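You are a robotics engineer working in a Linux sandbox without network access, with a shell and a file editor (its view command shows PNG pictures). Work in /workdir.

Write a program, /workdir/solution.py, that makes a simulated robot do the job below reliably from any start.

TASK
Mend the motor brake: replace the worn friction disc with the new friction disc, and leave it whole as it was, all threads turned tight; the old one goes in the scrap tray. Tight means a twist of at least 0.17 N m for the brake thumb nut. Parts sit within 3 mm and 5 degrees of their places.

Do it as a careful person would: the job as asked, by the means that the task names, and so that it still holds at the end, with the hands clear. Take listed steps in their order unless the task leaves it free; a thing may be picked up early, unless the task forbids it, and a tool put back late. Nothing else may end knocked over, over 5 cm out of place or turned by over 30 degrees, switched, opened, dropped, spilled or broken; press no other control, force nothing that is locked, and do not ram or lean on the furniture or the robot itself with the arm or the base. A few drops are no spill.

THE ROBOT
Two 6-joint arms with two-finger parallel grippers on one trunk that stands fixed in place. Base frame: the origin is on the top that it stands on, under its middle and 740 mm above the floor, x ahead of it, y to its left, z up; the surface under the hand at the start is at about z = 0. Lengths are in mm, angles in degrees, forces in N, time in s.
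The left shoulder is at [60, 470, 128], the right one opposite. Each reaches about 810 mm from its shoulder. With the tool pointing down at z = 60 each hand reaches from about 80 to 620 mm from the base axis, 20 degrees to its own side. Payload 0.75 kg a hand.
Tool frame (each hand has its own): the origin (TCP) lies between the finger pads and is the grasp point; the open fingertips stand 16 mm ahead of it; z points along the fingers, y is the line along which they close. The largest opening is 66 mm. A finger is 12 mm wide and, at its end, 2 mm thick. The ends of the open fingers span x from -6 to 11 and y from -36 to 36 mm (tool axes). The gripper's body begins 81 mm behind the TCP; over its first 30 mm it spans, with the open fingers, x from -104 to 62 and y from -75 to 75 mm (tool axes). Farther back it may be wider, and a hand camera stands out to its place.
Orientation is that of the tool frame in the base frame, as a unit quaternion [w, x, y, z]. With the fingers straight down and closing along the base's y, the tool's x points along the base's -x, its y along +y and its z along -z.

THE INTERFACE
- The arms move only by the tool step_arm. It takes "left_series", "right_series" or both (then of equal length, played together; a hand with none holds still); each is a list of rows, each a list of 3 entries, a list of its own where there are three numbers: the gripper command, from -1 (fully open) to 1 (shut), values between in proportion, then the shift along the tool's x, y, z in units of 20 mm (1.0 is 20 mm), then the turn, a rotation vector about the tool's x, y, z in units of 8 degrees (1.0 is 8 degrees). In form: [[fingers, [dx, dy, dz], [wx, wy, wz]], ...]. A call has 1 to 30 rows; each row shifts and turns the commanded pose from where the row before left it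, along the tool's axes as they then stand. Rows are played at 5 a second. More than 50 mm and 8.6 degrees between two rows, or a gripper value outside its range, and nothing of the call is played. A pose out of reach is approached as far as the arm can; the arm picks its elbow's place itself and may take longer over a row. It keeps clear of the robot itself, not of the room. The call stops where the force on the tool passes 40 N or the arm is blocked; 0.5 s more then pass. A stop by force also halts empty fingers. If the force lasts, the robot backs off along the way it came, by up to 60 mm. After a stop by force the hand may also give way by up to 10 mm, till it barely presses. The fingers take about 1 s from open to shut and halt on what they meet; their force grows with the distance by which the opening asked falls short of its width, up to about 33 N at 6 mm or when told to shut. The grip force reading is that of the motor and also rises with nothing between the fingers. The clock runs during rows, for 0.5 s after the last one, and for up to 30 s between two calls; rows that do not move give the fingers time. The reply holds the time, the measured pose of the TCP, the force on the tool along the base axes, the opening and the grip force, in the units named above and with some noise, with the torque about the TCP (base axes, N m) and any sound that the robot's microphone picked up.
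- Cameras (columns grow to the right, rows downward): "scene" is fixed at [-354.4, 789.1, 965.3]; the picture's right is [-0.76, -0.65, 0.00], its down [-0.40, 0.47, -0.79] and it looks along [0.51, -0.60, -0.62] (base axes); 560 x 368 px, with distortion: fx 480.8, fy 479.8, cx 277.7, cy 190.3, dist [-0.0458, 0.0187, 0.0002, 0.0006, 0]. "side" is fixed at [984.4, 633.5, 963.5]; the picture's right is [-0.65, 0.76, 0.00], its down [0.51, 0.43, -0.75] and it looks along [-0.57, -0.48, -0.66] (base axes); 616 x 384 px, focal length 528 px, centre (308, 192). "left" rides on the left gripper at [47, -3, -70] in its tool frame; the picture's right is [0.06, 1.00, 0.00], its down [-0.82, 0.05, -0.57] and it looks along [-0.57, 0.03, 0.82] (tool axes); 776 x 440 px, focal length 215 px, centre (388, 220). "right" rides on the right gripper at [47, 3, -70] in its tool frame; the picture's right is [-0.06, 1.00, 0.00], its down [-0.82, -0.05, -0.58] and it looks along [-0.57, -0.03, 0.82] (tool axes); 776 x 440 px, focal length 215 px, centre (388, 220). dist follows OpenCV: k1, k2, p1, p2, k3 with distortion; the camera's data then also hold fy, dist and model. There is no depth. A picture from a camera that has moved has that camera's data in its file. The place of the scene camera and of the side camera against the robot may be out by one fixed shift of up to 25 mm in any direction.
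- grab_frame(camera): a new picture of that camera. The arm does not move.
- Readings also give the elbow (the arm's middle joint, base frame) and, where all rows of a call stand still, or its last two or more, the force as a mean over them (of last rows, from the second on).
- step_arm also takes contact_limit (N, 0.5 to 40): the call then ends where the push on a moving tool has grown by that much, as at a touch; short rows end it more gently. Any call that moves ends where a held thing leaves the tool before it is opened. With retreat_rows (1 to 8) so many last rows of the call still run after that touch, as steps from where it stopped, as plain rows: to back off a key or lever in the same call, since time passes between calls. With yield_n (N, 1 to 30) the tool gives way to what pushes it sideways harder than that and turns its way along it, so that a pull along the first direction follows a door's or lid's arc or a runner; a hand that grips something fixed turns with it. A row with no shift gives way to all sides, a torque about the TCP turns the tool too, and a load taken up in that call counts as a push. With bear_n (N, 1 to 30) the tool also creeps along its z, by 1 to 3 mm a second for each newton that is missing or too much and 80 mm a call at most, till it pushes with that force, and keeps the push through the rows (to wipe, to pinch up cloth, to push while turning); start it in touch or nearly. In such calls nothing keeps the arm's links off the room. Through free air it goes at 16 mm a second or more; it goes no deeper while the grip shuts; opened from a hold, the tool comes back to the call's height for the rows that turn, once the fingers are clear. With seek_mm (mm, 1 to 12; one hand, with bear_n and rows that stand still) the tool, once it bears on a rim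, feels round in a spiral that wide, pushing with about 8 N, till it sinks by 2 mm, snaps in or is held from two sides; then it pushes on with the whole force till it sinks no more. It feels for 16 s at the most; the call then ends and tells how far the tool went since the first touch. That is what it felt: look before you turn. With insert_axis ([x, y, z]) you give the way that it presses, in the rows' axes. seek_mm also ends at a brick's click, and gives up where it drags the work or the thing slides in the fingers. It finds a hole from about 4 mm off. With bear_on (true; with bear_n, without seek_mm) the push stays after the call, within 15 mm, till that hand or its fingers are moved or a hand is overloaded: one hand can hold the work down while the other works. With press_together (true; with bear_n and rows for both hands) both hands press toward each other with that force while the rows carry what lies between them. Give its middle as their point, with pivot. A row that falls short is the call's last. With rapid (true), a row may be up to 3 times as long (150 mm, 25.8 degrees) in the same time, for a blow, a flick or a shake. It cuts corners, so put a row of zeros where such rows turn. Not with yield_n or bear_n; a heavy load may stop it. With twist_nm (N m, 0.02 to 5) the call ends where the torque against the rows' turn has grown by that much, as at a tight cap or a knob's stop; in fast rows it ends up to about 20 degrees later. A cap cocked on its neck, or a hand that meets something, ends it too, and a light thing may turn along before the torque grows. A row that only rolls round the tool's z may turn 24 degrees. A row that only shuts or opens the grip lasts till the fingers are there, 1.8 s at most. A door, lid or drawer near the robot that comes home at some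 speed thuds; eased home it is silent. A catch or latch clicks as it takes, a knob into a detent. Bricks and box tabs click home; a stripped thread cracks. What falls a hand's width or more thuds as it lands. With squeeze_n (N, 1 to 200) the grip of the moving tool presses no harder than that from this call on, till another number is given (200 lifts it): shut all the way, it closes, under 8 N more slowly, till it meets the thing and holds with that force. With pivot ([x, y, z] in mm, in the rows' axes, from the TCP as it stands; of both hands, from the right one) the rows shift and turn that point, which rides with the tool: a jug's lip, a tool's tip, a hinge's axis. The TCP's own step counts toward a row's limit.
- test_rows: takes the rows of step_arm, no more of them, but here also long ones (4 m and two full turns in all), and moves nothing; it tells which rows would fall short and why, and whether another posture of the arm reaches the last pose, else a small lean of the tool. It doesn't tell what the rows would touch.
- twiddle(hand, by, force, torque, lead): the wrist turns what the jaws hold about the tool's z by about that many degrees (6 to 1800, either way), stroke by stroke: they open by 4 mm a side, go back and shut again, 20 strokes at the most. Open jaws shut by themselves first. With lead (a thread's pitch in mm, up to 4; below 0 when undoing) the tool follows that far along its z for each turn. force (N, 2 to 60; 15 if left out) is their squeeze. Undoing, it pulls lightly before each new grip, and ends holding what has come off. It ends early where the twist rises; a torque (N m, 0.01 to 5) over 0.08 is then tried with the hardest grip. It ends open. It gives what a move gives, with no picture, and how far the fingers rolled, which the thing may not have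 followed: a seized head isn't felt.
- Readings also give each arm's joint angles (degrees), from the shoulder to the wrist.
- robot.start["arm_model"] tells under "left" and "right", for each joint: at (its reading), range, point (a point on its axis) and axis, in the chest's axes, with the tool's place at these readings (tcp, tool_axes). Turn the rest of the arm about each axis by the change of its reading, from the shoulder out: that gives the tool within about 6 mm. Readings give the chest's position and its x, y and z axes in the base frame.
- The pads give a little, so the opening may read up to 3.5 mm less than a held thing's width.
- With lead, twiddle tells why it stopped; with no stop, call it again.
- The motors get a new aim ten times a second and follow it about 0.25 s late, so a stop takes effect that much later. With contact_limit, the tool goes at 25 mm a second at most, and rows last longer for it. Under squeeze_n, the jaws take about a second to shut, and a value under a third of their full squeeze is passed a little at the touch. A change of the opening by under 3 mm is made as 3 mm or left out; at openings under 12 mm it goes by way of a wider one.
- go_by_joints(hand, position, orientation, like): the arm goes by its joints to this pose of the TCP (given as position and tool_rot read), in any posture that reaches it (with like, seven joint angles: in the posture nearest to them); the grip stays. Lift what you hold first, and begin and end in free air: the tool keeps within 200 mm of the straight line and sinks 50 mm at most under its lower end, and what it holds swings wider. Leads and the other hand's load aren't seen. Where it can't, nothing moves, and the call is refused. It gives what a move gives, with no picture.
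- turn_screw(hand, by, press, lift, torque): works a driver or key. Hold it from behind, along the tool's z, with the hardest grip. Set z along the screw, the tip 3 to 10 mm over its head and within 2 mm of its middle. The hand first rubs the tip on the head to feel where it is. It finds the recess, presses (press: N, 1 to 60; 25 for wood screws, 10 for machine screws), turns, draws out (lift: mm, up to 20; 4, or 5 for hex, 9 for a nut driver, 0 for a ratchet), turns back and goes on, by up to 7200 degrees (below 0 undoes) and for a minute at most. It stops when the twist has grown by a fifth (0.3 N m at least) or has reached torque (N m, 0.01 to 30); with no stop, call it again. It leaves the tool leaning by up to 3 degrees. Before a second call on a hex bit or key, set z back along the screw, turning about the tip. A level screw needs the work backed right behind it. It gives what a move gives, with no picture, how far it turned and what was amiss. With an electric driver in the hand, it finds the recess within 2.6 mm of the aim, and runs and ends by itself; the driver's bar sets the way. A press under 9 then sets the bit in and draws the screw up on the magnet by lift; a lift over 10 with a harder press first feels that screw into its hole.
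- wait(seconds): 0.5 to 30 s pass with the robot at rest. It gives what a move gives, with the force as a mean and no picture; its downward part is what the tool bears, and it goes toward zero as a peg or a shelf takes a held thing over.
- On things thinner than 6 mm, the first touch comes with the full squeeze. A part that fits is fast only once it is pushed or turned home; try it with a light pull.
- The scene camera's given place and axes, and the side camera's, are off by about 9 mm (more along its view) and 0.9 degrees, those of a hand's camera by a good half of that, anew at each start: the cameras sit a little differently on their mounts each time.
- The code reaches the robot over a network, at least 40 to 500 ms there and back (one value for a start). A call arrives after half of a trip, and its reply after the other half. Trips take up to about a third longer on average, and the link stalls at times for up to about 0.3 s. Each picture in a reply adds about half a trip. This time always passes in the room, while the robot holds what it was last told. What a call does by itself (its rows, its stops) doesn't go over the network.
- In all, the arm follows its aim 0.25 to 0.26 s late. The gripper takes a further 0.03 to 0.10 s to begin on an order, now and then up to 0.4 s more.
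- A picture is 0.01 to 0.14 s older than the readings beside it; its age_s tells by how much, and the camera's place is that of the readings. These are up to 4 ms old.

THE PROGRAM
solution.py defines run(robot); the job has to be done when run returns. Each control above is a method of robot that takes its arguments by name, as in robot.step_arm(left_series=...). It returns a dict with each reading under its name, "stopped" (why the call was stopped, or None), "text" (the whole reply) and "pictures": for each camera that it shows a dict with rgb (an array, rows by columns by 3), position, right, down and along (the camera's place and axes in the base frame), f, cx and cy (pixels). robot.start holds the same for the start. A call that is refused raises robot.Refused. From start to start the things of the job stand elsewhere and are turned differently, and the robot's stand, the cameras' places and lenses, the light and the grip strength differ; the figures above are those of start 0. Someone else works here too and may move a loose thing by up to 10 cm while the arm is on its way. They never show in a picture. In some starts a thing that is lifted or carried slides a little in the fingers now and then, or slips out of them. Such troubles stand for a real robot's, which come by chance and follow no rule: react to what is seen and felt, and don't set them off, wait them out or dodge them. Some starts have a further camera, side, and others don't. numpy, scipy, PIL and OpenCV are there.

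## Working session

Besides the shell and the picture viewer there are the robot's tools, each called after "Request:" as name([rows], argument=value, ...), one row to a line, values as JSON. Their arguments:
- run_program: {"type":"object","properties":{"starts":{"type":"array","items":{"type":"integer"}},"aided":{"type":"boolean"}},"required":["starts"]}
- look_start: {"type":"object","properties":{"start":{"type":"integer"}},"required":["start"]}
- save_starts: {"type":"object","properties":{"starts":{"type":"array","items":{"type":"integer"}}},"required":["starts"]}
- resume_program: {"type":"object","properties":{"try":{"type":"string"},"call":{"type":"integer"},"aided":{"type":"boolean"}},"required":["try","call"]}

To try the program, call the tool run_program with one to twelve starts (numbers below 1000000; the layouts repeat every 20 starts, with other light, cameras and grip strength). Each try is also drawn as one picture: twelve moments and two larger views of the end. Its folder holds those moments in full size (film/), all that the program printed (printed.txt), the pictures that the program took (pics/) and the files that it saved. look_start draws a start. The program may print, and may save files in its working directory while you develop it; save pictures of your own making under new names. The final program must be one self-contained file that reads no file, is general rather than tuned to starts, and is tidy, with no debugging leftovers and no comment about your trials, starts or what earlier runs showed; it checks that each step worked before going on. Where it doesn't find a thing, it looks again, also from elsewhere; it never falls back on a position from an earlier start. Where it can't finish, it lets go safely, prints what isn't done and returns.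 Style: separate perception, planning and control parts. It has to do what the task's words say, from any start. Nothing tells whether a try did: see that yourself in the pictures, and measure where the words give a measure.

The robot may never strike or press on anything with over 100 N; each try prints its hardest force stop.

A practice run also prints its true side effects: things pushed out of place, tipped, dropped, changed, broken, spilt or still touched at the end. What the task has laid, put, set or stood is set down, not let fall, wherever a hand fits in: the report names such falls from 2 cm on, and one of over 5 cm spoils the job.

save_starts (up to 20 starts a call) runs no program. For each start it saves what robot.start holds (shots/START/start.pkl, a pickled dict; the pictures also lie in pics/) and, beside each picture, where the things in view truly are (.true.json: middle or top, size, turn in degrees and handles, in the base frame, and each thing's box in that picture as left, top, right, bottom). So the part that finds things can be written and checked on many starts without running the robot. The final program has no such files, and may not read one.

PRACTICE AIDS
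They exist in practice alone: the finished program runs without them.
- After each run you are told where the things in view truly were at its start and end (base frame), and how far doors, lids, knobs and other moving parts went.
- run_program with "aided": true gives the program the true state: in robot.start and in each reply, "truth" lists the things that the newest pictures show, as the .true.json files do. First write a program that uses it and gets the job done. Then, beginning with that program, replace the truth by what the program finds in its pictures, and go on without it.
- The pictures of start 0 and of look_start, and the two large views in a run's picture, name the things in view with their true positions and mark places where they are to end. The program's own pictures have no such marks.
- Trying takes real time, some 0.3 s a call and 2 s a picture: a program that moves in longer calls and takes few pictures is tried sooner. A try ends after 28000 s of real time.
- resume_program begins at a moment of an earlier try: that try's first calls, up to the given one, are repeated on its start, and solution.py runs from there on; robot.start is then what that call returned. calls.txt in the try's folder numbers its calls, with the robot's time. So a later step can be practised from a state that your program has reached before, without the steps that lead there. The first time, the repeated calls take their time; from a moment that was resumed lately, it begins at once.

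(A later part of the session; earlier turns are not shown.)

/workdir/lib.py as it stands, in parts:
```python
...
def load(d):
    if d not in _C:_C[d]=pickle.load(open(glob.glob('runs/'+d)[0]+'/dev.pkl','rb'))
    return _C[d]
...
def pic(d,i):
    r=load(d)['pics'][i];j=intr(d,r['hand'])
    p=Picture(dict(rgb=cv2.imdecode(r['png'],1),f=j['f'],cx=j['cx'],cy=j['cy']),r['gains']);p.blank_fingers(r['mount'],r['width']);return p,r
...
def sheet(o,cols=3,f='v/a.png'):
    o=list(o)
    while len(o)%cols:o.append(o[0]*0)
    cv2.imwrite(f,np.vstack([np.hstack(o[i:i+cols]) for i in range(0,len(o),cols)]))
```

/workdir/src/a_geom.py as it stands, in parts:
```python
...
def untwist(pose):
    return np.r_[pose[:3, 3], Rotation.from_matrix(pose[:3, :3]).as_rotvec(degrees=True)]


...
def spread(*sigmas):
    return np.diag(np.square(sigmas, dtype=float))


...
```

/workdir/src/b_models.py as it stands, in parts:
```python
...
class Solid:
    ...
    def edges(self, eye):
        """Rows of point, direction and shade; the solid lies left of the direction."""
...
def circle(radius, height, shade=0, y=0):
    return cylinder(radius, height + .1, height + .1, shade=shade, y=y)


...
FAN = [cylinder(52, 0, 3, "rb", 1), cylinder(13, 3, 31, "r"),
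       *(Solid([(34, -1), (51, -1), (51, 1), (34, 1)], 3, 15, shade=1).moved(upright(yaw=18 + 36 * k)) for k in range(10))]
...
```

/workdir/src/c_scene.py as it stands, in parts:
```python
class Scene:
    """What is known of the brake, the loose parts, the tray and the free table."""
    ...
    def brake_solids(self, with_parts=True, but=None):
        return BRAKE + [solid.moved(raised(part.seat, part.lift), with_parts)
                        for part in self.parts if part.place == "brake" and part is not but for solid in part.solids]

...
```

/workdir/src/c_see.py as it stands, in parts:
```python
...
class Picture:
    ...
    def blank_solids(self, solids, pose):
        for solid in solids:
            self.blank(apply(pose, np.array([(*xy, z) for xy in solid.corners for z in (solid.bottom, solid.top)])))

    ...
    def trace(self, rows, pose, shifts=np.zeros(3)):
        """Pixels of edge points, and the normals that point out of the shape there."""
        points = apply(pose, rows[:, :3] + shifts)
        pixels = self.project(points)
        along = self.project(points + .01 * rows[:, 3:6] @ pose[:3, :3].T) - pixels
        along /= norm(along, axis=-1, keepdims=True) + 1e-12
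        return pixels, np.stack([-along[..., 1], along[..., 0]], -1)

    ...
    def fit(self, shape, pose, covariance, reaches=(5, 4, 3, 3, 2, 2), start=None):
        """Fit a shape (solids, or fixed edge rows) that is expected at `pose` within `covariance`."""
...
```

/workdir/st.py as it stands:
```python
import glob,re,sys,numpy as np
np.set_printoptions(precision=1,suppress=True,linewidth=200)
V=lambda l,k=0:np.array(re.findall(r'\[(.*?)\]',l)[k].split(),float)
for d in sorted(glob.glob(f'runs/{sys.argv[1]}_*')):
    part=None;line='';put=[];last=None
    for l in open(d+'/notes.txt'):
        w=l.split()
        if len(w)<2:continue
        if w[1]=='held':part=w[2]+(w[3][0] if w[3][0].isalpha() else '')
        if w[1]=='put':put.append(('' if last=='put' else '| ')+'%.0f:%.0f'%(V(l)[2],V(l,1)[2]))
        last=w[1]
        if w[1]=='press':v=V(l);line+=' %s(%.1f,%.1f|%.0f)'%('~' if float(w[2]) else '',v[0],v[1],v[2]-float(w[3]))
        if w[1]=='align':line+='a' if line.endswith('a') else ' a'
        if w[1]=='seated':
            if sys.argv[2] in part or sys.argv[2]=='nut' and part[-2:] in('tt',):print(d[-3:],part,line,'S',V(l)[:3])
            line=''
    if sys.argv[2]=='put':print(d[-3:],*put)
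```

View /workdir/v/a.png

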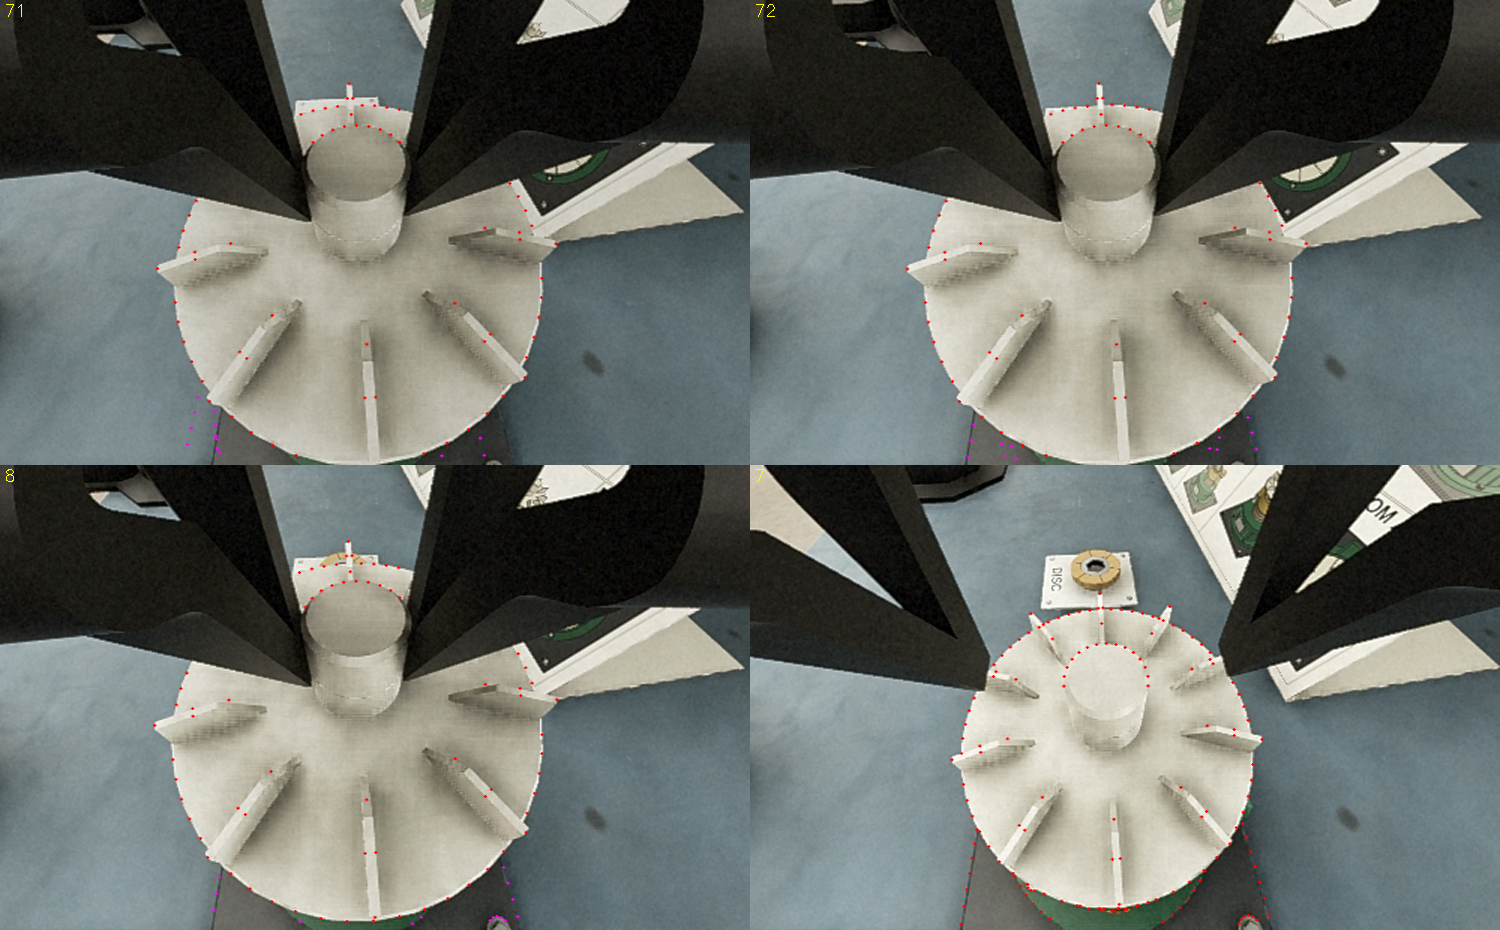

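```bash
cd /workdir && cat > t_hid.py <<'EOF'
from lib import *
o=[]
for d,i in(('022_start120',71),('022_start120',73),('022_start121',77),('022_start121',78)):
    p,r=pic(d,i);s=Scene();s.fan.place='hand';s.worn.place='tray';s.new.place='brake'
    S=s.brake_solids(False);exp=inv(r['tool']@r['mount'])@r['brake'];p.blank_solids(FAN,inv(r['mount'])@r['hold'])
    im=np.clip(p.image,0,255).astype(np.uint8)[...,::-1].copy();im[p.blind>0]//=2;im=cv2.resize(im,None,fx=2,fy=2)
    for pose,c in((exp,(0,0,255)),):
        u,_=p.trace(p.edges(S,pose),pose)
        for q in u:cv2.circle(im,tuple(((q+.5)*2).astype(int)),2,c,-1)
    o.append(im[:500,400:1150][::-1,::-1])
sheet(o,2)
EOF
python3 t_hid.py; grep "look right" runs/022_start120/notes.txt | sed 's/  */ /g' | cut -c1-150 | head -40 | tail -22
```

```text
374|868 look right 0.76 [ 0.11 -0.06 0.09 -0.03 -0.01 -0.04] off [-0.62 -0.89 0.26 2.05 -1.04 2.27] [298.91 -1.79 -0.03]
387|901 look right 0.89 [ 0.79 -0.34 0.08 -0.03 -0.1 -0.14] off [-0.67 -0.9 0.26 1.94 -1.06 2.35] [298.93 -1.78 -0.03]
389|904 look right 0.88 [-0.29 0.04 -0.09 -0.01 0.04 0.02] off [-0.65 -0.9 0.29 1.97 -1.05 2.35] [298.94 -1.78 -0.03]
394|914 look right 0.91 [ 0.1 -0.02 -0.24 -0.01 -0. 0.01] off [-0.66 -0.88 0.3 1.96 -1.07 2.33] [298.96 -1.76 -0.03]
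408|940 look right 0.85 [ 0.06 0.22 0.6 0.04 0.03 -0.02] off [-0.67 -0.86 0.14 2. -0.96 2.35] [298.95 -1.77 -0.03]
420|965 look right 0.85 [ 0.07 -0.03 -0.47 0. -0.03 0.05] off [-0.67 -0.86 0.24 1.98 -1.07 2.3 ] [298.9 -1.79 -0.03]
422|968 look right 0.85 [ 0.11 0.23 -0.02 0.05 0.03 0.03] off [-0.69 -0.82 0.18 2.03 -1.08 2.25] [298.94 -1.77 -0.03]
430|982 look right 0.86 [ 0.1 -0.15 0.32 0.02 -0.01 -0.03] off [-0.71 -0.87 0.2 2.04 -1.07 2.26] [298.94 -1.77 -0.03]
433|986 look right 0.87 [ 0.15 0.01 0.17 0.02 -0.03 -0.02] off [-0.72 -0.88 0.17 2.02 -1.08 2.27] [298.94 -1.77 -0.03]
435|988 look right 0.85 [-0.3 0. 0.05 0. 0.03 -0. ] off [-0.7 -0.9 0.2 2.04 -1.07 2.29] [298.91 -1.79 -0.03]
518|1205 look right 0.86 [-0.12 -0.2 -0.22 -0.07 -0.02 0.02] off [-0.68 -0.91 0.25 2. -1.06 2.29] [298.9 -1.8 -0.03]
647|1525 look right 0.23 [ 0. 0. 0. -0. 0. -0.] off [-0.67 -0.91 0.25 2. -1.06 2.29] [298.82 -1.76 -0.03]
649|1528 look right 0.31 [ 0. 0. 0. -0. -0. 0.] off [-0.67 -0.91 0.25 2. -1.06 2.29] [298.82 -1.76 -0.03]
656|1537 look right 0.14 [ 0. 0. 0. -0. -0. -0.] off [-0.67 -0.91 0.25 2. -1.06 2.29] [298.82 -1.76 -0.03]
658|1540 look right 0.38 [ 0. 0. 0. -0. -0. -0.] off [-0.67 -0.91 0.25 2. -1.06 2.29] [298.82 -1.76 -0.03]
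665|1549 look right 0.20 [ 0. 0. 0. -0. -0. -0.] off [-0.67 -0.91 0.25 2. -1.06 2.29] [298.82 -1.76 -0.03]
667|1552 look right 0.23 [ 0. 0. 0. 0. -0. -0.] off [-0.67 -0.91 0.25 2. -1.06 2.29] [298.82 -1.76 -0.03]
674|1561 look right 0.14 [ 0. 0. 0. -0. 0. 0.] off [-0.67 -0.91 0.25 2. -1.06 2.29] [298.82 -1.76 -0.03]
676|1564 look right 0.14 [ 0. 0. 0. -0. -0. 0.] off [-0.67 -0.91 0.25 2. -1.06 2.29] [298.82 -1.76 -0.03]
683|1573 look right 0.27 [0. 0. 0. 0. 0. 0.] off [-0.67 -0.91 0.25 2. -1.06 2.29] [298.82 -1.76 -0.03]
685|1576 look right 0.18 [ 0. 0. 0. -0. 0. 0.] off [-0.67 -0.91 0.25 2. -1.06 2.29] [298.82 -1.76 -0.03]
692|1585 look right 0.07 [0. 0. 0. 0. 0. 0.] off [-0.67 -0.91 0.25 2. -1.06 2.29] [298.82 -1.76 -0.03]
```

View /workdir/v/a.png

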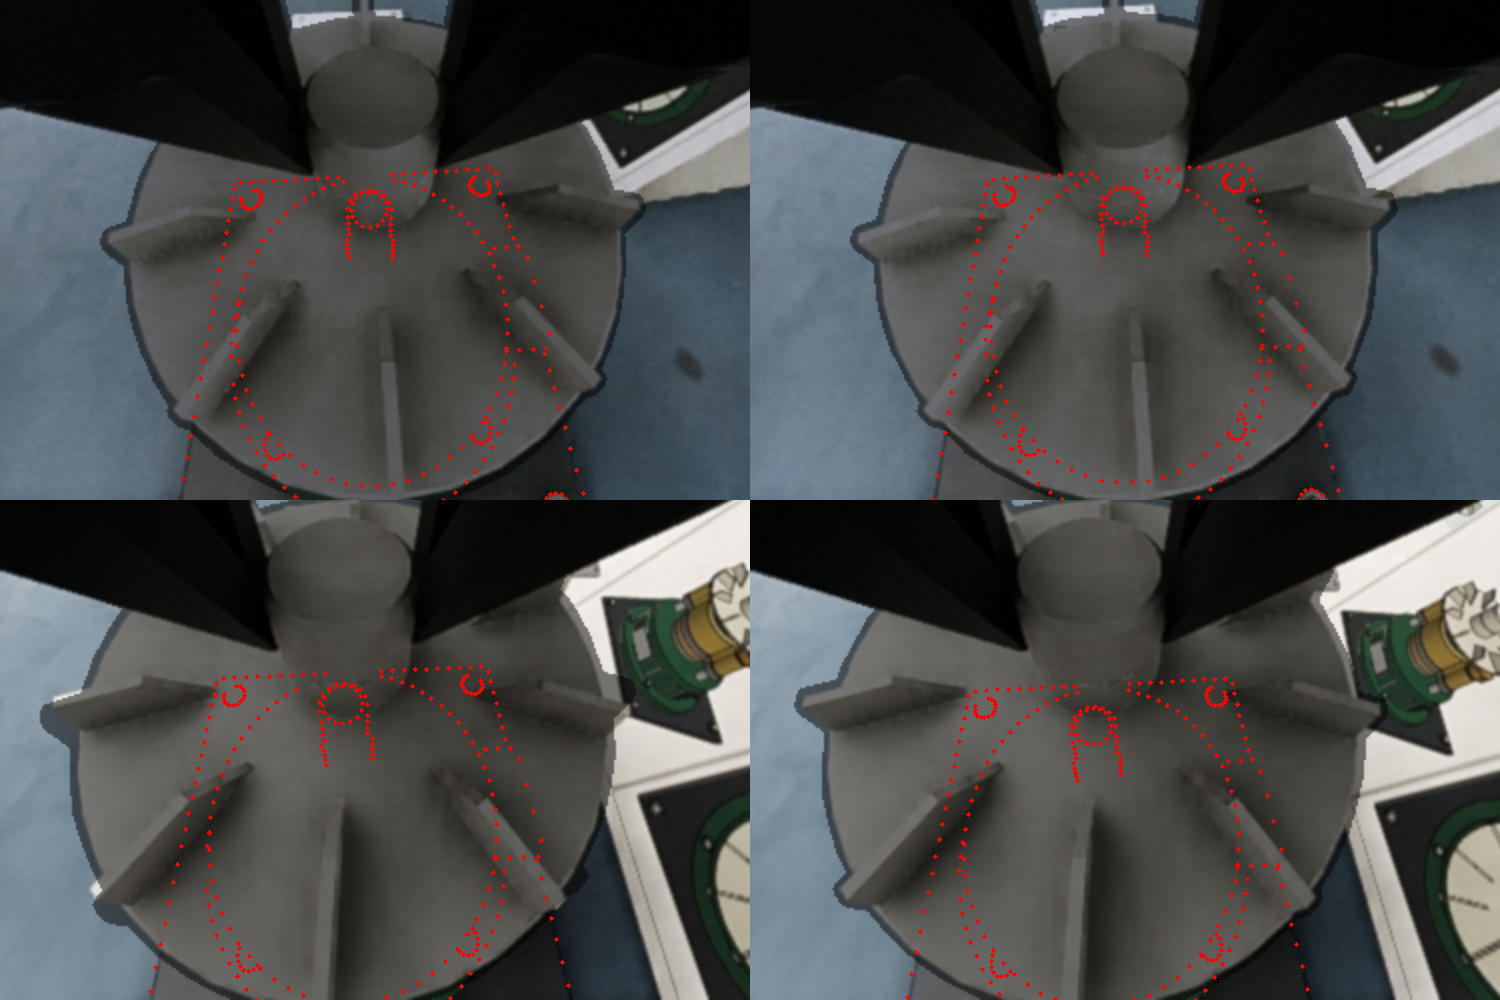

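```bash
cd /workdir && cat > t_hid.py <<'EOF'
from lib import *
o=[]
for d,i in(('022_start120',71),('022_start121',78)):
    p,r=pic(d,i);s=Scene();s.fan.place='hand';s.worn.place='tray';s.new.place='brake'
    S=s.brake_solids(False);exp=inv(r['tool']@r['mount'])@r['brake'];p.blank_solids(FAN,inv(r['mount'])@r['hold'])
    f=p.fit(S,exp,spread(2,2,2,.3,.3,.3));print(f.quality,untwist(inv(exp)@f.pose),untwist(inv(exp)@r['fits'][1][1]))
    D=load(d);st=D['marks'][max(c for c in D['marks'] if c<r['call'])][1];print(np.sqrt(np.diag(st['cov'])),np.linalg.eigvalsh((st['cov']+st['cov'].T)/2),abs(st['cov']-st['cov'].T).max())
    im=np.clip(p.image,0,255).astype(np.uint8)[...,::-1].copy();im[p.blind>0]//=2;im=cv2.resize(im,None,fx=2,fy=2)
    for pose,c in((exp,(0,0,255)),):
        u,_=p.trace(p.edges(S,pose),pose)
        for q in u:cv2.circle(im,tuple(((q+.5)*2).astype(int)),2,c,-1)
    o.append(im[:500,400:1150][::-1,::-1])
sheet(o,2)
for d in sorted(glob.glob('runs/022_*')):
    D=load(d[5:]);print(d,*['%.0e'%abs(st['cov']-st['cov'].T).max() for c,(t,st) in D['marks'].items()][:18])
EOF
python3 t_hid.py
```

```text
0.0 [-0.  0.  0.  0. -0.  0.] [-14.9  -23.78  -0.33  -0.02   0.03  -0.01]
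[0.12 0.14 0.24 0.06 0.13 0.17 0.11 0.2  0.33 0.06 0.16 0.23 1.03 0.53 0.16] [0.   0.   0.   0.   0.   0.   0.   0.   0.   0.01 0.02 0.02 0.05 0.33 1.32] 1.1027290192089367e-13
0.0 [ 0.  0. -0.  0. -0. -0.] [ 4.11 14.47  1.14  0.01 -0.16 -0.03]
[0.1  0.14 0.23 0.07 0.13 0.21 0.1  0.17 0.27 0.06 0.13 0.24 0.89 0.44 0.18] [0.   0.   0.   0.   0.   0.   0.   0.   0.01 0.01 0.02 0.03 0.09 0.27 0.93] 2.2801205368239152e-14
runs/022_start111 6e-13 5e-13 5e-13 2e-13 2e-13 2e-13 6e-14 6e-14 5e-14 5e-14 5e-14 5e-14 5e-14 5e-14
runs/022_start117 2e-13 2e-13 2e-13 2e-13 1e-13 8e-14 8e-14 8e-14 8e-14 8e-14 8e-14 7e-14 7e-14 6e-14 6e-14
runs/022_start120 1e-13 1e-13 1e-13 1e-13 1e-13 1e-13 1e-13 1e-13 1e-13 1e-13 1e-13 1e-13 1e-13 1e-13 1e-13 1e-13 1e-13 1e-13
runs/022_start121 2e-13 1e-13 1e-13 8e-14 6e-14 3e-14 3e-14 2e-14 2e-14 2e-14 2e-14 2e-14 2e-14 2e-14 2e-14 2e-14 2e-14 2e-14
runs/022_start122 2e-12 5e-13 5e-13 4e-13 3e-13 3e-13 2e-13 2e-13 2e-13 2e-13 2e-13 2e-13 2e-13 2e-13
runs/022_start125 2e-13 2e-13 2e-13 2e-13 1e-13 1e-13 2e-14 2e-14 2e-14 2e-14 2e-14 2e-14 2e-14 2e-14
runs/022_start126 1e-13 1e-13 1e-13 1e-13 1e-13 1e-13 1e-13 1e-13 8e-14 8e-14 8e-14 8e-14 8e-14 8e-14 8e-14 8e-14 8e-14 8e-14
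runs/022_start130 2e-13 2e-13 1e-13 1e-13 1e-13 2e-13 2e-13 1e-13 1e-13 1e-13 1e-13 1e-13 1e-13 1e-13
runs/022_start132 1e-13 1e-13 1e-13 1e-13 6e-14 7e-14 7e-14 7e-14 7e-14 7e-14 7e-14 6e-14 6e-14 6e-14
runs/022_start137 4e-14 3e-14 3e-14 3e-14 3e-14 1e-14 1e-14 9e-15 9e-15 9e-15 8e-15 7e-15 7e-15 7e-15
runs/022_start139 2e-13 1e-13 1e-13 8e-14 6e-14 5e-14 4e-14 4e-14 3e-14 3e-14 3e-14 3e-14 2e-14 2e-14
runs/022_start147 5e-14 4e-14 4e-14 4e-14 5e-15 5e-15 5e-15 5e-15 5e-15 5e-15 5e-15 5e-15 5e-15 5e-15
```

```bash
cd /workdir && for d in runs/019_* runs/022_*; do awk '/MARK refit left/{f=1} f' $d/notes.txt | grep -A1 "held fan" | grep look | head -2 | sed 's/  */ /g; s/\[ /[/' | awk '{printf "%s %s %s %s %s | ", $3,$4,$5,$6,$7}'; echo; done; python3 st.py 022 fan; python3 st.py 019 fan
```

```text
right 0.91 [0.07 -0.05 -0.42 | right 0.89 [0.03 0.05 -0.12 | 
left 0.97 [0.17 -0.03 -0.52 | left 0.98 [0.03 -0.04 0.03 | 
right 0.98 [-0.34 0.33 0.07 | right 0.98 [-0.29 -0.11 -0.12 | 
left 0.92 [0.53 -0.11 -0.81 | left 0.95 [-0.01 -0.03 -0.02 | 

right 0.85 [-0.31 0.25 -1.01 | right 0.84 [0.32 -0.21 -0.05 | 
right 1.00 [0.26 0.03 0.25 | right 1.00 [-0.1 0.12 -0.08 | 
left 0.96 [-0.22 -0.28 0.24 | left 0.93 [0.12 0.16 -0.16 | 
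left 0.99 [0.03 -0.16 -0.89 | left 0.95 [0.15 -0.09 0.08 | 
left 0.92 [0.31 -0.13 -0.2 | left 0.93 [-0.07 0.17 -0.17 | 
left 0.99 [0.26 -0.32 -0.63 | left 0.95 [-0.09 0.01 -0.06 | 
left 0.91 [0.43 -0.49 -0.65 | left 0.90 [0.2 -0.1 -0.08 | 
left 1.00 [0.17 -0.28 0.14 | left 0.98 [0.11 -0.04 -0.03 | 
left 0.95 [-0.35 -0.18 -0.67 | left 0.93 [0.22 -0.08 -0.09 | 
right 0.23 [0. 0. 0. | right 0.31 [0. 0. 0. | 
right 0.33 [0. 0. 0. | right 0.17 [0. 0. 0. | 
right 0.89 [0.24 0.35 -0.98 | right 0.91 [0.03 0.06 -0.01 | 
left 0.98 [0.18 -0.46 -0.6 | left 0.95 [0.05 -0.03 -0.16 | 
right 0.92 [0.23 0.11 -0.46 | right 0.88 [-0.08 0.22 0.07 | 
right 0.93 [-0.47 0.18 -0.29 | right 0.96 [0.05 0.07 -0.04 | 
left 0.93 [0.24 -0.16 -0.11 | left 0.90 [0.07 0.05 -0. | 
left 0.95 [0. -0.13 0.15 | left 0.94 [0.17 -0.09 0.06 | 
right 1.00 [-0.11 -0.01 -0.77 | right 0.95 [0.1 -0.11 0.01 | 
left 0.97 [0. 0.16 -0.35 | left 0.95 [-0.03 -0.17 0.07 | 
111 fan  aa (-0.5,-0.7|-5) S [-0.9 -0.6  1.8]
117 fan  aaaa (-0.3,-0.2|-1) S [-0.5 -0.1  1.1]
122 fan  a (-0.3,0.7|-2) (-0.7,0.4|-2) S [-0.6  1.1  0.9]
125 fan  a (0.8,0.1|-0) (0.5,0.1|-2) S [ 0.6 -0.1  1.2]
126 fan  aa (-0.2,-0.8|-1) (0.4,-0.3|-2) S [ 0.5 -0.3  0.9]
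130 fan  aa (-0.1,0.6|-1) S [-0.5  0.7  0.9]
132 fan  aa (0.4,-0.2|-1) S [-0.7  0.2  1.5]
137 fan  aaa (0.8,-0.1|-3) (0.9,-0.3|-2) S [ 1.  -0.3  1.3]
139 fan  a (-0.2,-1.0|-1) (-0.2,-0.8|-2) S [-0.2 -0.7  1.2]
147 fan  a (-0.5,-0.9|2) (-0.6,-1.2|-1) (-0.2,0.4|-2) S [-0.2  0.4  1.3]
103 fan  aaaaa (0.2,-0.1|-2) S [-0.1 -0.4  1.1]
104 fan  aaaaaaa (0.3,0.3|-1) S [ 0.9 -0.1  1.1]
108 fan  aaa (0.9,-0.2|-0) (-0.1,-0.8|-2) S [-0.1 -0.7  0.8]
109 fan  aaa (-0.0,0.3|-2) S [-0.2  0.3  1.1]
113 fan  aaa (-0.7,-1.3|2) (-1.0,-0.3|-5) (-1.2,-0.5|-2) S [-1.2 -0.4  0.5]
114 fan  aaaaaaa (0.1,0.6|-1) S [-0.5  0.4  1.6]
115 fan  aaa (0.3,-0.4|-1) (-0.3,-0.0|0) (-0.1,0.2|-1) S [-0.4  0.2  1.1]
116 fan  aaaaaaa (1.1,-0.6|-1) (0.3,0.2|-2) S [0.5 0.1 0.8]
117 fan  aaa (0.1,-0.1|1) (-0.1,-0.1|-3) (-0.2,-0.1|-2) S [-0.2 -0.1  0.9]
118 fan  aaa (0.3,-0.4|-1) (0.3,-0.8|-1) S [ 0.3 -0.8  1.1]
127 fan  aaaaa (-0.9,-1.1|1) (-0.8,-1.0|-1) S [-0.1 -0.3  1.2]
```

```bash
cd /workdir && awk '/MARK refit armature/{f=1} /MARK refit magnet/{f=0} f' runs/022_start126/notes.txt | grep -v "  match" | sed 's/  */ /g; s/ off \[.*//' | cut -c1-130 | head -130
```

```text
381|766 MARK refit armature cpu 15
384|774 pic 51 right [ 281.91 -480.6 99.46]
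384|774 match magnet 0.88 0 [ 280.12 -480.3 -3.21 -0. -0. -92.13]
386|776 pic 52 right [ 281.57 -481.05 51.69]
386|776 match magnet 0.84 0 [ 279.49 -480.23 -2.23 -0. -0. -92.2 ]
388|779 settle [-1.41 0.39 -0.4 -0.07 0.12 0.12]
389|781 settle [ 0.27 -0.17 0.5 0.06 -0.13 0.14]
391|784 grip magnet 57.80
395|796 pic 53 right [297.07 -52.99 185.16]
395|796 held magnet 0.60 [ 0.79 0.02 7.28 -0.69 0.57 0.74]
395|796 look right 0.89 [-0.14 -0.15 0.24 -0.02 -0.02 -0.03]
397|798 pic 54 right [295.67 -52.16 180.53]
397|798 held magnet 0.60 [-0.31 -0.05 0.29 0.35 -0.31 -0.16]
397|798 look right 0.92 [ 0.01 -0.03 -0.07 -0.01 -0.02 -0.01]
398|800 align 64.00 [ 1.38 -0.64 0.74 -0.4 -0.12 -0.07] [-0.9 -1.5 -7.7]
399|802 align 64.00 [-0.5 -0. -0.47 -0.23 0.37 -0.03] [ 3.2 6.5 -2.5]
400|804 press 0.00 61.00 [ 1.01 -0.07 63.02 -0.26 -0.08 0.01] [-2.6 -3.7 -2.3]
401|806 press 0.00 61.00 [ 1.23 0.23 58.79 -0.72 0.08 0.03] [-2.3 -4.9 -4.1]
403|807 pic 55 right [296.15 -52.75 155.51]
403|807 held magnet 0.52 [-0.33 -0.05 0.23 0.18 -0.41 -0.11]
403|807 look right 0.90 [-0.18 0.02 -0.06 -0. 0.01 0.01]
404|810 align 38.00 [-0.28 0.87 -4.71 -0.38 0.39 0.14] [ 0.7 3.5 -2.8]
405|812 align 38.00 [ 0.62 -0.26 -1.45 -0.05 -0.15 -0.05] [ 1.4 2.6 -3.3]
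406|813 align 38.00 [-0.58 0.26 0.84 0.04 0.15 -0.09] [-5.3 -8.4 -9.8]
407|814 align 38.00 [-0.31 -0.08 -1.84 -0.04 0.08 -0.09] [ 3.3 6.2 -1.7]
408|817 press 0.00 35.00 [ 0.12 0.67 36.58 -0.35 0.26 0.05] [ -6.1 -11.7 -4.3]
409|818 press 0.00 35.00 [ 0.14 0.66 36.58 -0.38 0.2 0.07] [ 2.1 2.4 13.8]
410|823 press 1.20 35.00 [ 0.93 1.68 36.31 -0.31 0.02 -0.87] [-1.7 -3.6 5.9]
411|828 press 2.40 35.00 [ 0.84 1.88 35.99 -0.21 -0.06 -1.66] [-3.8 -7.3 5.9]
414|830 pic 56 right [295.96 -52.79 151.41]
414|830 held magnet 0.60 [ 0.34 0.04 -0.71 -0.18 -0.04 -0.33]
414|830 look right 0.91 [ 0.19 -0.06 -0.02 -0. -0.05 0.01]
415|832 align 38.00 [-0.55 -0.14 -0.99 0.42 -0.08 0.16] [ 0.8 1.4 -5.5]
416|834 align 38.00 [ 1.14 0.25 0.31 0.5 -0.49 -0.31] [ -3.5 -5.6 -10.1]
417|835 align 38.00 [-0.86 -0.93 -2.28 0.21 0.03 0.04] [-2.5 -2.3 -7.4]
418|837 align 38.00 [-0.56 -1.05 -2.38 0.16 -0.05 0.04] [-0.8 0.1 -6.6]
419|838 align 38.00 [-0.06 0.17 1.22 0.41 -0.21 0.06] [ 1.8 3.5 -5.2]
420|840 press 0.00 35.00 [ 0.25 -0.4 36.82 -0.77 0.44 -0.06] [ -6. -10.2 -3.9]
421|842 press 0.00 35.00 [ 0.27 -0.34 36.62 -0.82 0.45 -0.01] [ -7.1 -12.2 -2. ]
422|847 press 1.20 35.00 [ 0.65 -0.27 36.62 -0.78 0.42 -0.58] [2.1 5.6 9.7]
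423|852 press 2.40 35.00 [ 0.77 -0.95 36.53 -0.91 0.47 -0.92] [-3.1 -7.4 0.3]
426|854 pic 57 right [295.17 -52.5 154.79]
426|854 held magnet 0.60 [-0.29 0. -0.1 0.06 -0.76 -0.39]
426|854 look right 0.85 [-0.1 0.11 -0. 0.02 0.01 0.01]
427|856 align 38.00 [-0.05 -0.24 -6.06 -0.59 0.3 -0.05] [-1.9 -2.8 -6.6]
428|858 align 38.00 [-0.13 -0.22 -4.29 -0.36 0.18 -0.04] [-1. -3.6 -5.5]
429|860 align 38.00 [-0.13 0.01 -0.09 -0.32 0.27 -0.08] [ 1.9 2.9 -3.4]
430|862 press 0.00 35.00 [ 0.24 -0.07 36.52 -0.12 -0.02 0.09] [0. 1.2 9.2]
431|864 press 0.00 35.00 [ 0.24 -0.07 36.52 -0.12 -0.02 0.09] [-4.8 -9.4 5.2]
432|868 press 1.20 35.00 [ 0.55 0.44 36.44 -0.19 -0.01 -0.81] [-1. -1.2 7.6]
433|873 press 2.40 35.00 [ 0.95 1.42 36.23 -0.04 -0.33 -1.6 ] [0.7 0.3 8.2]
436|876 pic 58 right [296.82 -50.71 152.96]
436|876 held magnet 0.59 [ 0.01 0.05 -0.45 -0.16 -0.19 -0.15]
436|876 look right 0.92 [-0. -0.09 -0.07 -0.02 -0. 0.01]
437|878 align 38.00 [-0.77 -0.12 -1.25 0.24 0.06 0.07] [ 1.8 4.7 -4.8]
438|879 align 38.00 [-0.01 -0.32 -0.03 0.21 0.05 -0.01] [ 0.6 0.7 -5.9]
439|881 press 0.00 35.00 [-0.68 0.56 37.05 -0.68 0.44 -0. ] [ -7.4 -13.5 -7. ]
440|883 press 0.00 35.00 [-0.68 0.66 36.97 -0.63 0.49 -0.04] [-4.3 -9.7 -2.2]
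441|888 press 1.20 35.00 [-0.43 1.72 36.48 -0.6 0.79 -0.45] [ 0.2 -1.3 2.4]
442|893 press 2.40 35.00 [ 0.89 1.58 36.29 -0.5 0.87 -0.95] [-1.6 -6.8 0.7]
442|893 TROUBLE the magnet does not go on
442|893 MARK trouble cpu 18
450|902 pic 59 right [297.39 -51.09 188.75]
450|902 held magnet 0.61 [ 0.22 0.03 -0.38 -0.37 -0.21 0.46]
450|902 look right 0.89 [-0.01 -0.03 -0.09 -0.02 0.01 -0.01]
452|904 pic 60 right [297.15 -51.29 181.14]
452|904 held magnet 0.59 [-0.12 0.01 0.09 0.15 -0.08 -0.07]
452|904 look right 0.87 [-0.16 -0.03 -0.05 -0.01 0.03 0. ]
453|906 align 64.00 [ 0.04 -0.29 -1.2 -0.07 0.17 -0.04] [-3.7 -5.7 -9.4]
454|908 press 0.00 61.00 [-1.25 -0.01 66.1 -0.1 0.24 0.04] [1.3 1.1 0.6]
455|910 press 0.00 61.00 [-1.65 0.22 60.94 -0.52 0.69 0.02] [-3.1 -6.6 -5. ]
457|911 pic 61 right [296.24 -51.46 157.06]
457|911 held magnet 0.58 [-0.2 -0.02 0.17 0.11 -0.08 -0.51]
457|911 look right 0.90 [ 0.13 0.09 0.11 0.03 -0.03 -0. ]
458|914 align 38.00 [-0.46 -0.08 -1.24 0.18 -0.11 -0.18] [-3.9 -3.9 -9.2]
459|916 press 0.00 35.00 [ 0.49 0.47 38.48 -0.46 0.29 0.12] [-3.2 -5.5 -3.1]
460|918 press 0.00 35.00 [ 0.18 0.29 36.8 -0.56 0.33 0.14] [0.6 1.1 2.9]
461|919 press 0.00 35.00 [ 0.3 0.37 36.6 -0.49 0.32 0.2 ] [-2.4 -5.3 3. ]
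462|924 press 1.20 35.00 [ 0.61 0.72 36.59 -0.52 0.39 -0.52] [-2.7 -5.8 1.6]
463|928 press 2.40 35.00 [ 1.09 1.51 36.5 -0.38 0.42 -1.39] [-3.7 -6.1 1.8]
466|931 pic 62 right [297.22 -51.82 156.88]
466|931 held magnet 0.58 [-0.13 -0.07 -0.09 0.22 -0.46 0.34]
466|931 look right 0.88 [ 0.11 0.3 0.06 0.07 -0.04 0. ]
467|933 align 38.00 [ 0.18 0.1 -3.13 -0.26 0.03 0.12] [ 3.9 7.8 -1.9]
468|935 align 38.00 [-1. -0.24 0.18 -0.4 0.42 -0.23] [ 5.3 10.4 -1.1]
469|936 align 38.00 [-0.29 0.36 -0.31 -0.26 0.24 0.07] [-1.4 -2.1 -7.1]
470|939 press 0.00 35.00 [-0.26 0.18 37.04 -0.08 0.09 -0.07] [-3.6 -5.6 -3.2]
471|940 press 0.00 35.00 [-0.17 0.26 36.76 -0.09 0.1 -0.07] [-1.7 -3.7 4.6]
472|945 press 1.20 35.00 [ 0.03 0.79 36.45 -0.13 0.19 -0.69] [-0.2 -1.7 5.4]
473|950 press 2.40 35.00 [ 0.12 1.25 36.36 0.19 0.03 -1.17] [-2.8 -5.6 2.2]
476|952 pic 63 right [297.23 -51.79 155.29]
476|952 held magnet 0.60 [ 0.19 0.02 -0.26 -0.18 0.32 -0.34]
476|952 look right 0.88 [-0.02 -0.26 -0.14 -0.06 0.02 -0.02]
477|954 align 38.00 [-0.64 -0.96 0.87 -0.21 0.09 0.16] [ 8.1 12.8 -1. ]
478|956 align 38.00 [ 0.05 -0.01 -0.53 0.06 -0.06 -0.26] [ 0.4 1.5 -6.4]
479|958 press 0.00 35.00 [-0.37 -0.23 39.65 -0.33 0.34 0.19] [-6.1 -8.3 -6.2]
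480|960 press 0.00 35.00 [-0.96 -1.09 36.98 -0.96 0.7 0.19] [ -6.7 -12.6 -7.6]
481|961 press 0.00 35.00 [-0.94 -1.06 37.02 -1.19 0.84 0.18] [ -7.2 -12.5 -3.9]
482|966 press 1.20 35.00 [-0.62 -1.15 36.53 -1.36 0.91 -0.35] [-1.4 -4.3 1.1]
483|970 press 2.40 35.00 [-1.36 -2.07 30.89 -2.04 1.46 -3.47] [-4.5 -5.7 -2. ]
484|973 TROUBLE the magnet does not reach its seat
484|973 MARK trouble cpu 19
492|982 pic 64 right [297.03 -51.7 193.32]
492|982 held magnet 0.58 [-0.44 0.05 -0.92 -0.13 -4.18 0.25]
492|982 look right 0.88 [-0.22 0.13 0.11 0.04 0.04 -0.02]
494|985 pic 65 right [297.57 -49.56 181.71]
494|985 held magnet 0.66 [-0.39 0.03 0.15 -0.34 -0.58 2.26]
494|985 look right 0.82 [ 0.07 -0.14 -0.01 -0.03 -0.02 0.01]
495|987 align 64.00 [ 0.07 -0.47 -1.95 -0.39 0.08 0.05] [-0.4 -1.4 -6.3]
496|989 press 0.00 61.00 [ 0.02 0.53 64.58 -0.02 0.11 -0.04] [-1.4 -4. -2.9]
497|991 press 0.00 61.00 [ 0.14 0.92 59.93 -0.53 0.33 -0.02] [-1.7 -2.8 -1.2]
499|992 pic 66 right [296.44 -49.98 152.01]
499|992 held magnet 0.58 [-0.37 0.01 0.25 0.05 -0.58 0.06]
499|992 look right 0.90 [ 0.14 -0.06 0.01 -0.01 -0.03 -0.02]
500|995 align 38.00 [-0.59 0.68 -1.03 -0.36 0.19 -0.22] [ 0.5 0. -6.5]
501|996 align 38.00 [-0.04 0.02 -0.33 -0.44 0.34 0.06] [ 2.6 1.8 -3.5]
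502|998 press 0.00 35.00 [-0.2 -0.26 36.87 0.17 -0.13 -0.01] [ -6.9 -13.3 -6.6]
503|1000 press 0.00 35.00 [-0.18 -0.24 36.76 0.18 -0.16 -0. ] [ 3.9 8.3 14.2]
504|1005 press 1.20 35.00 [ 0.31 0.17 36.77 0.15 -0.18 -0.53] [-2.2 -4.2 3.5]
505|1010 press 2.40 35.00 [ 0.86 0.59 36.48 0.13 -0.19 -1.04] [1.6 2.6 7.1]
508|1012 pic 67 right [296.44 -49.47 153.56]
508|1012 held magnet 0.58 [ 0.02 -0.06 -0.15 0.26 0.09 -0.95]
508|1012 look right 0.85 [ 0.05 0.01 -0.01 0.01 -0.01 0.01]
509|1014 align 38.00 [-0.1 -0.92 -2.01 0.03 0.29 -0.18] [-4.5 -6.8 -9. ]
510|1016 align 38.00 [-0.36 0.4 0.99 -0.06 -0.3 0.18] [ 2.8 4.8 -4.8]
511|1017 align 38.00 [-0.87 0.41 -0.32 0.11 0.14 0.12] [ 0. 0.8 -7.1]
512|1019 align 38.00 [ 0.3 -0.33 -0.51 0.06 0.18 -0.15] [ 2.1 4.1 -5. ]
513|1021 press 0.00 35.00 [-0.79 0.6 37.75 -0.4 0.25 0.12] [-4.4 -9.1 -4.8]
514|1022 press 0.00 35.00 [-0.79 0.61 37.05 -0.44 0.36 0.07] [-3.7 -8.4 -0.8]
515|1027 press 1.20 35.00 [-0.29 1.14 36.86 -0.46 0.53 -0.74] [1.7 3. 6.9]
```

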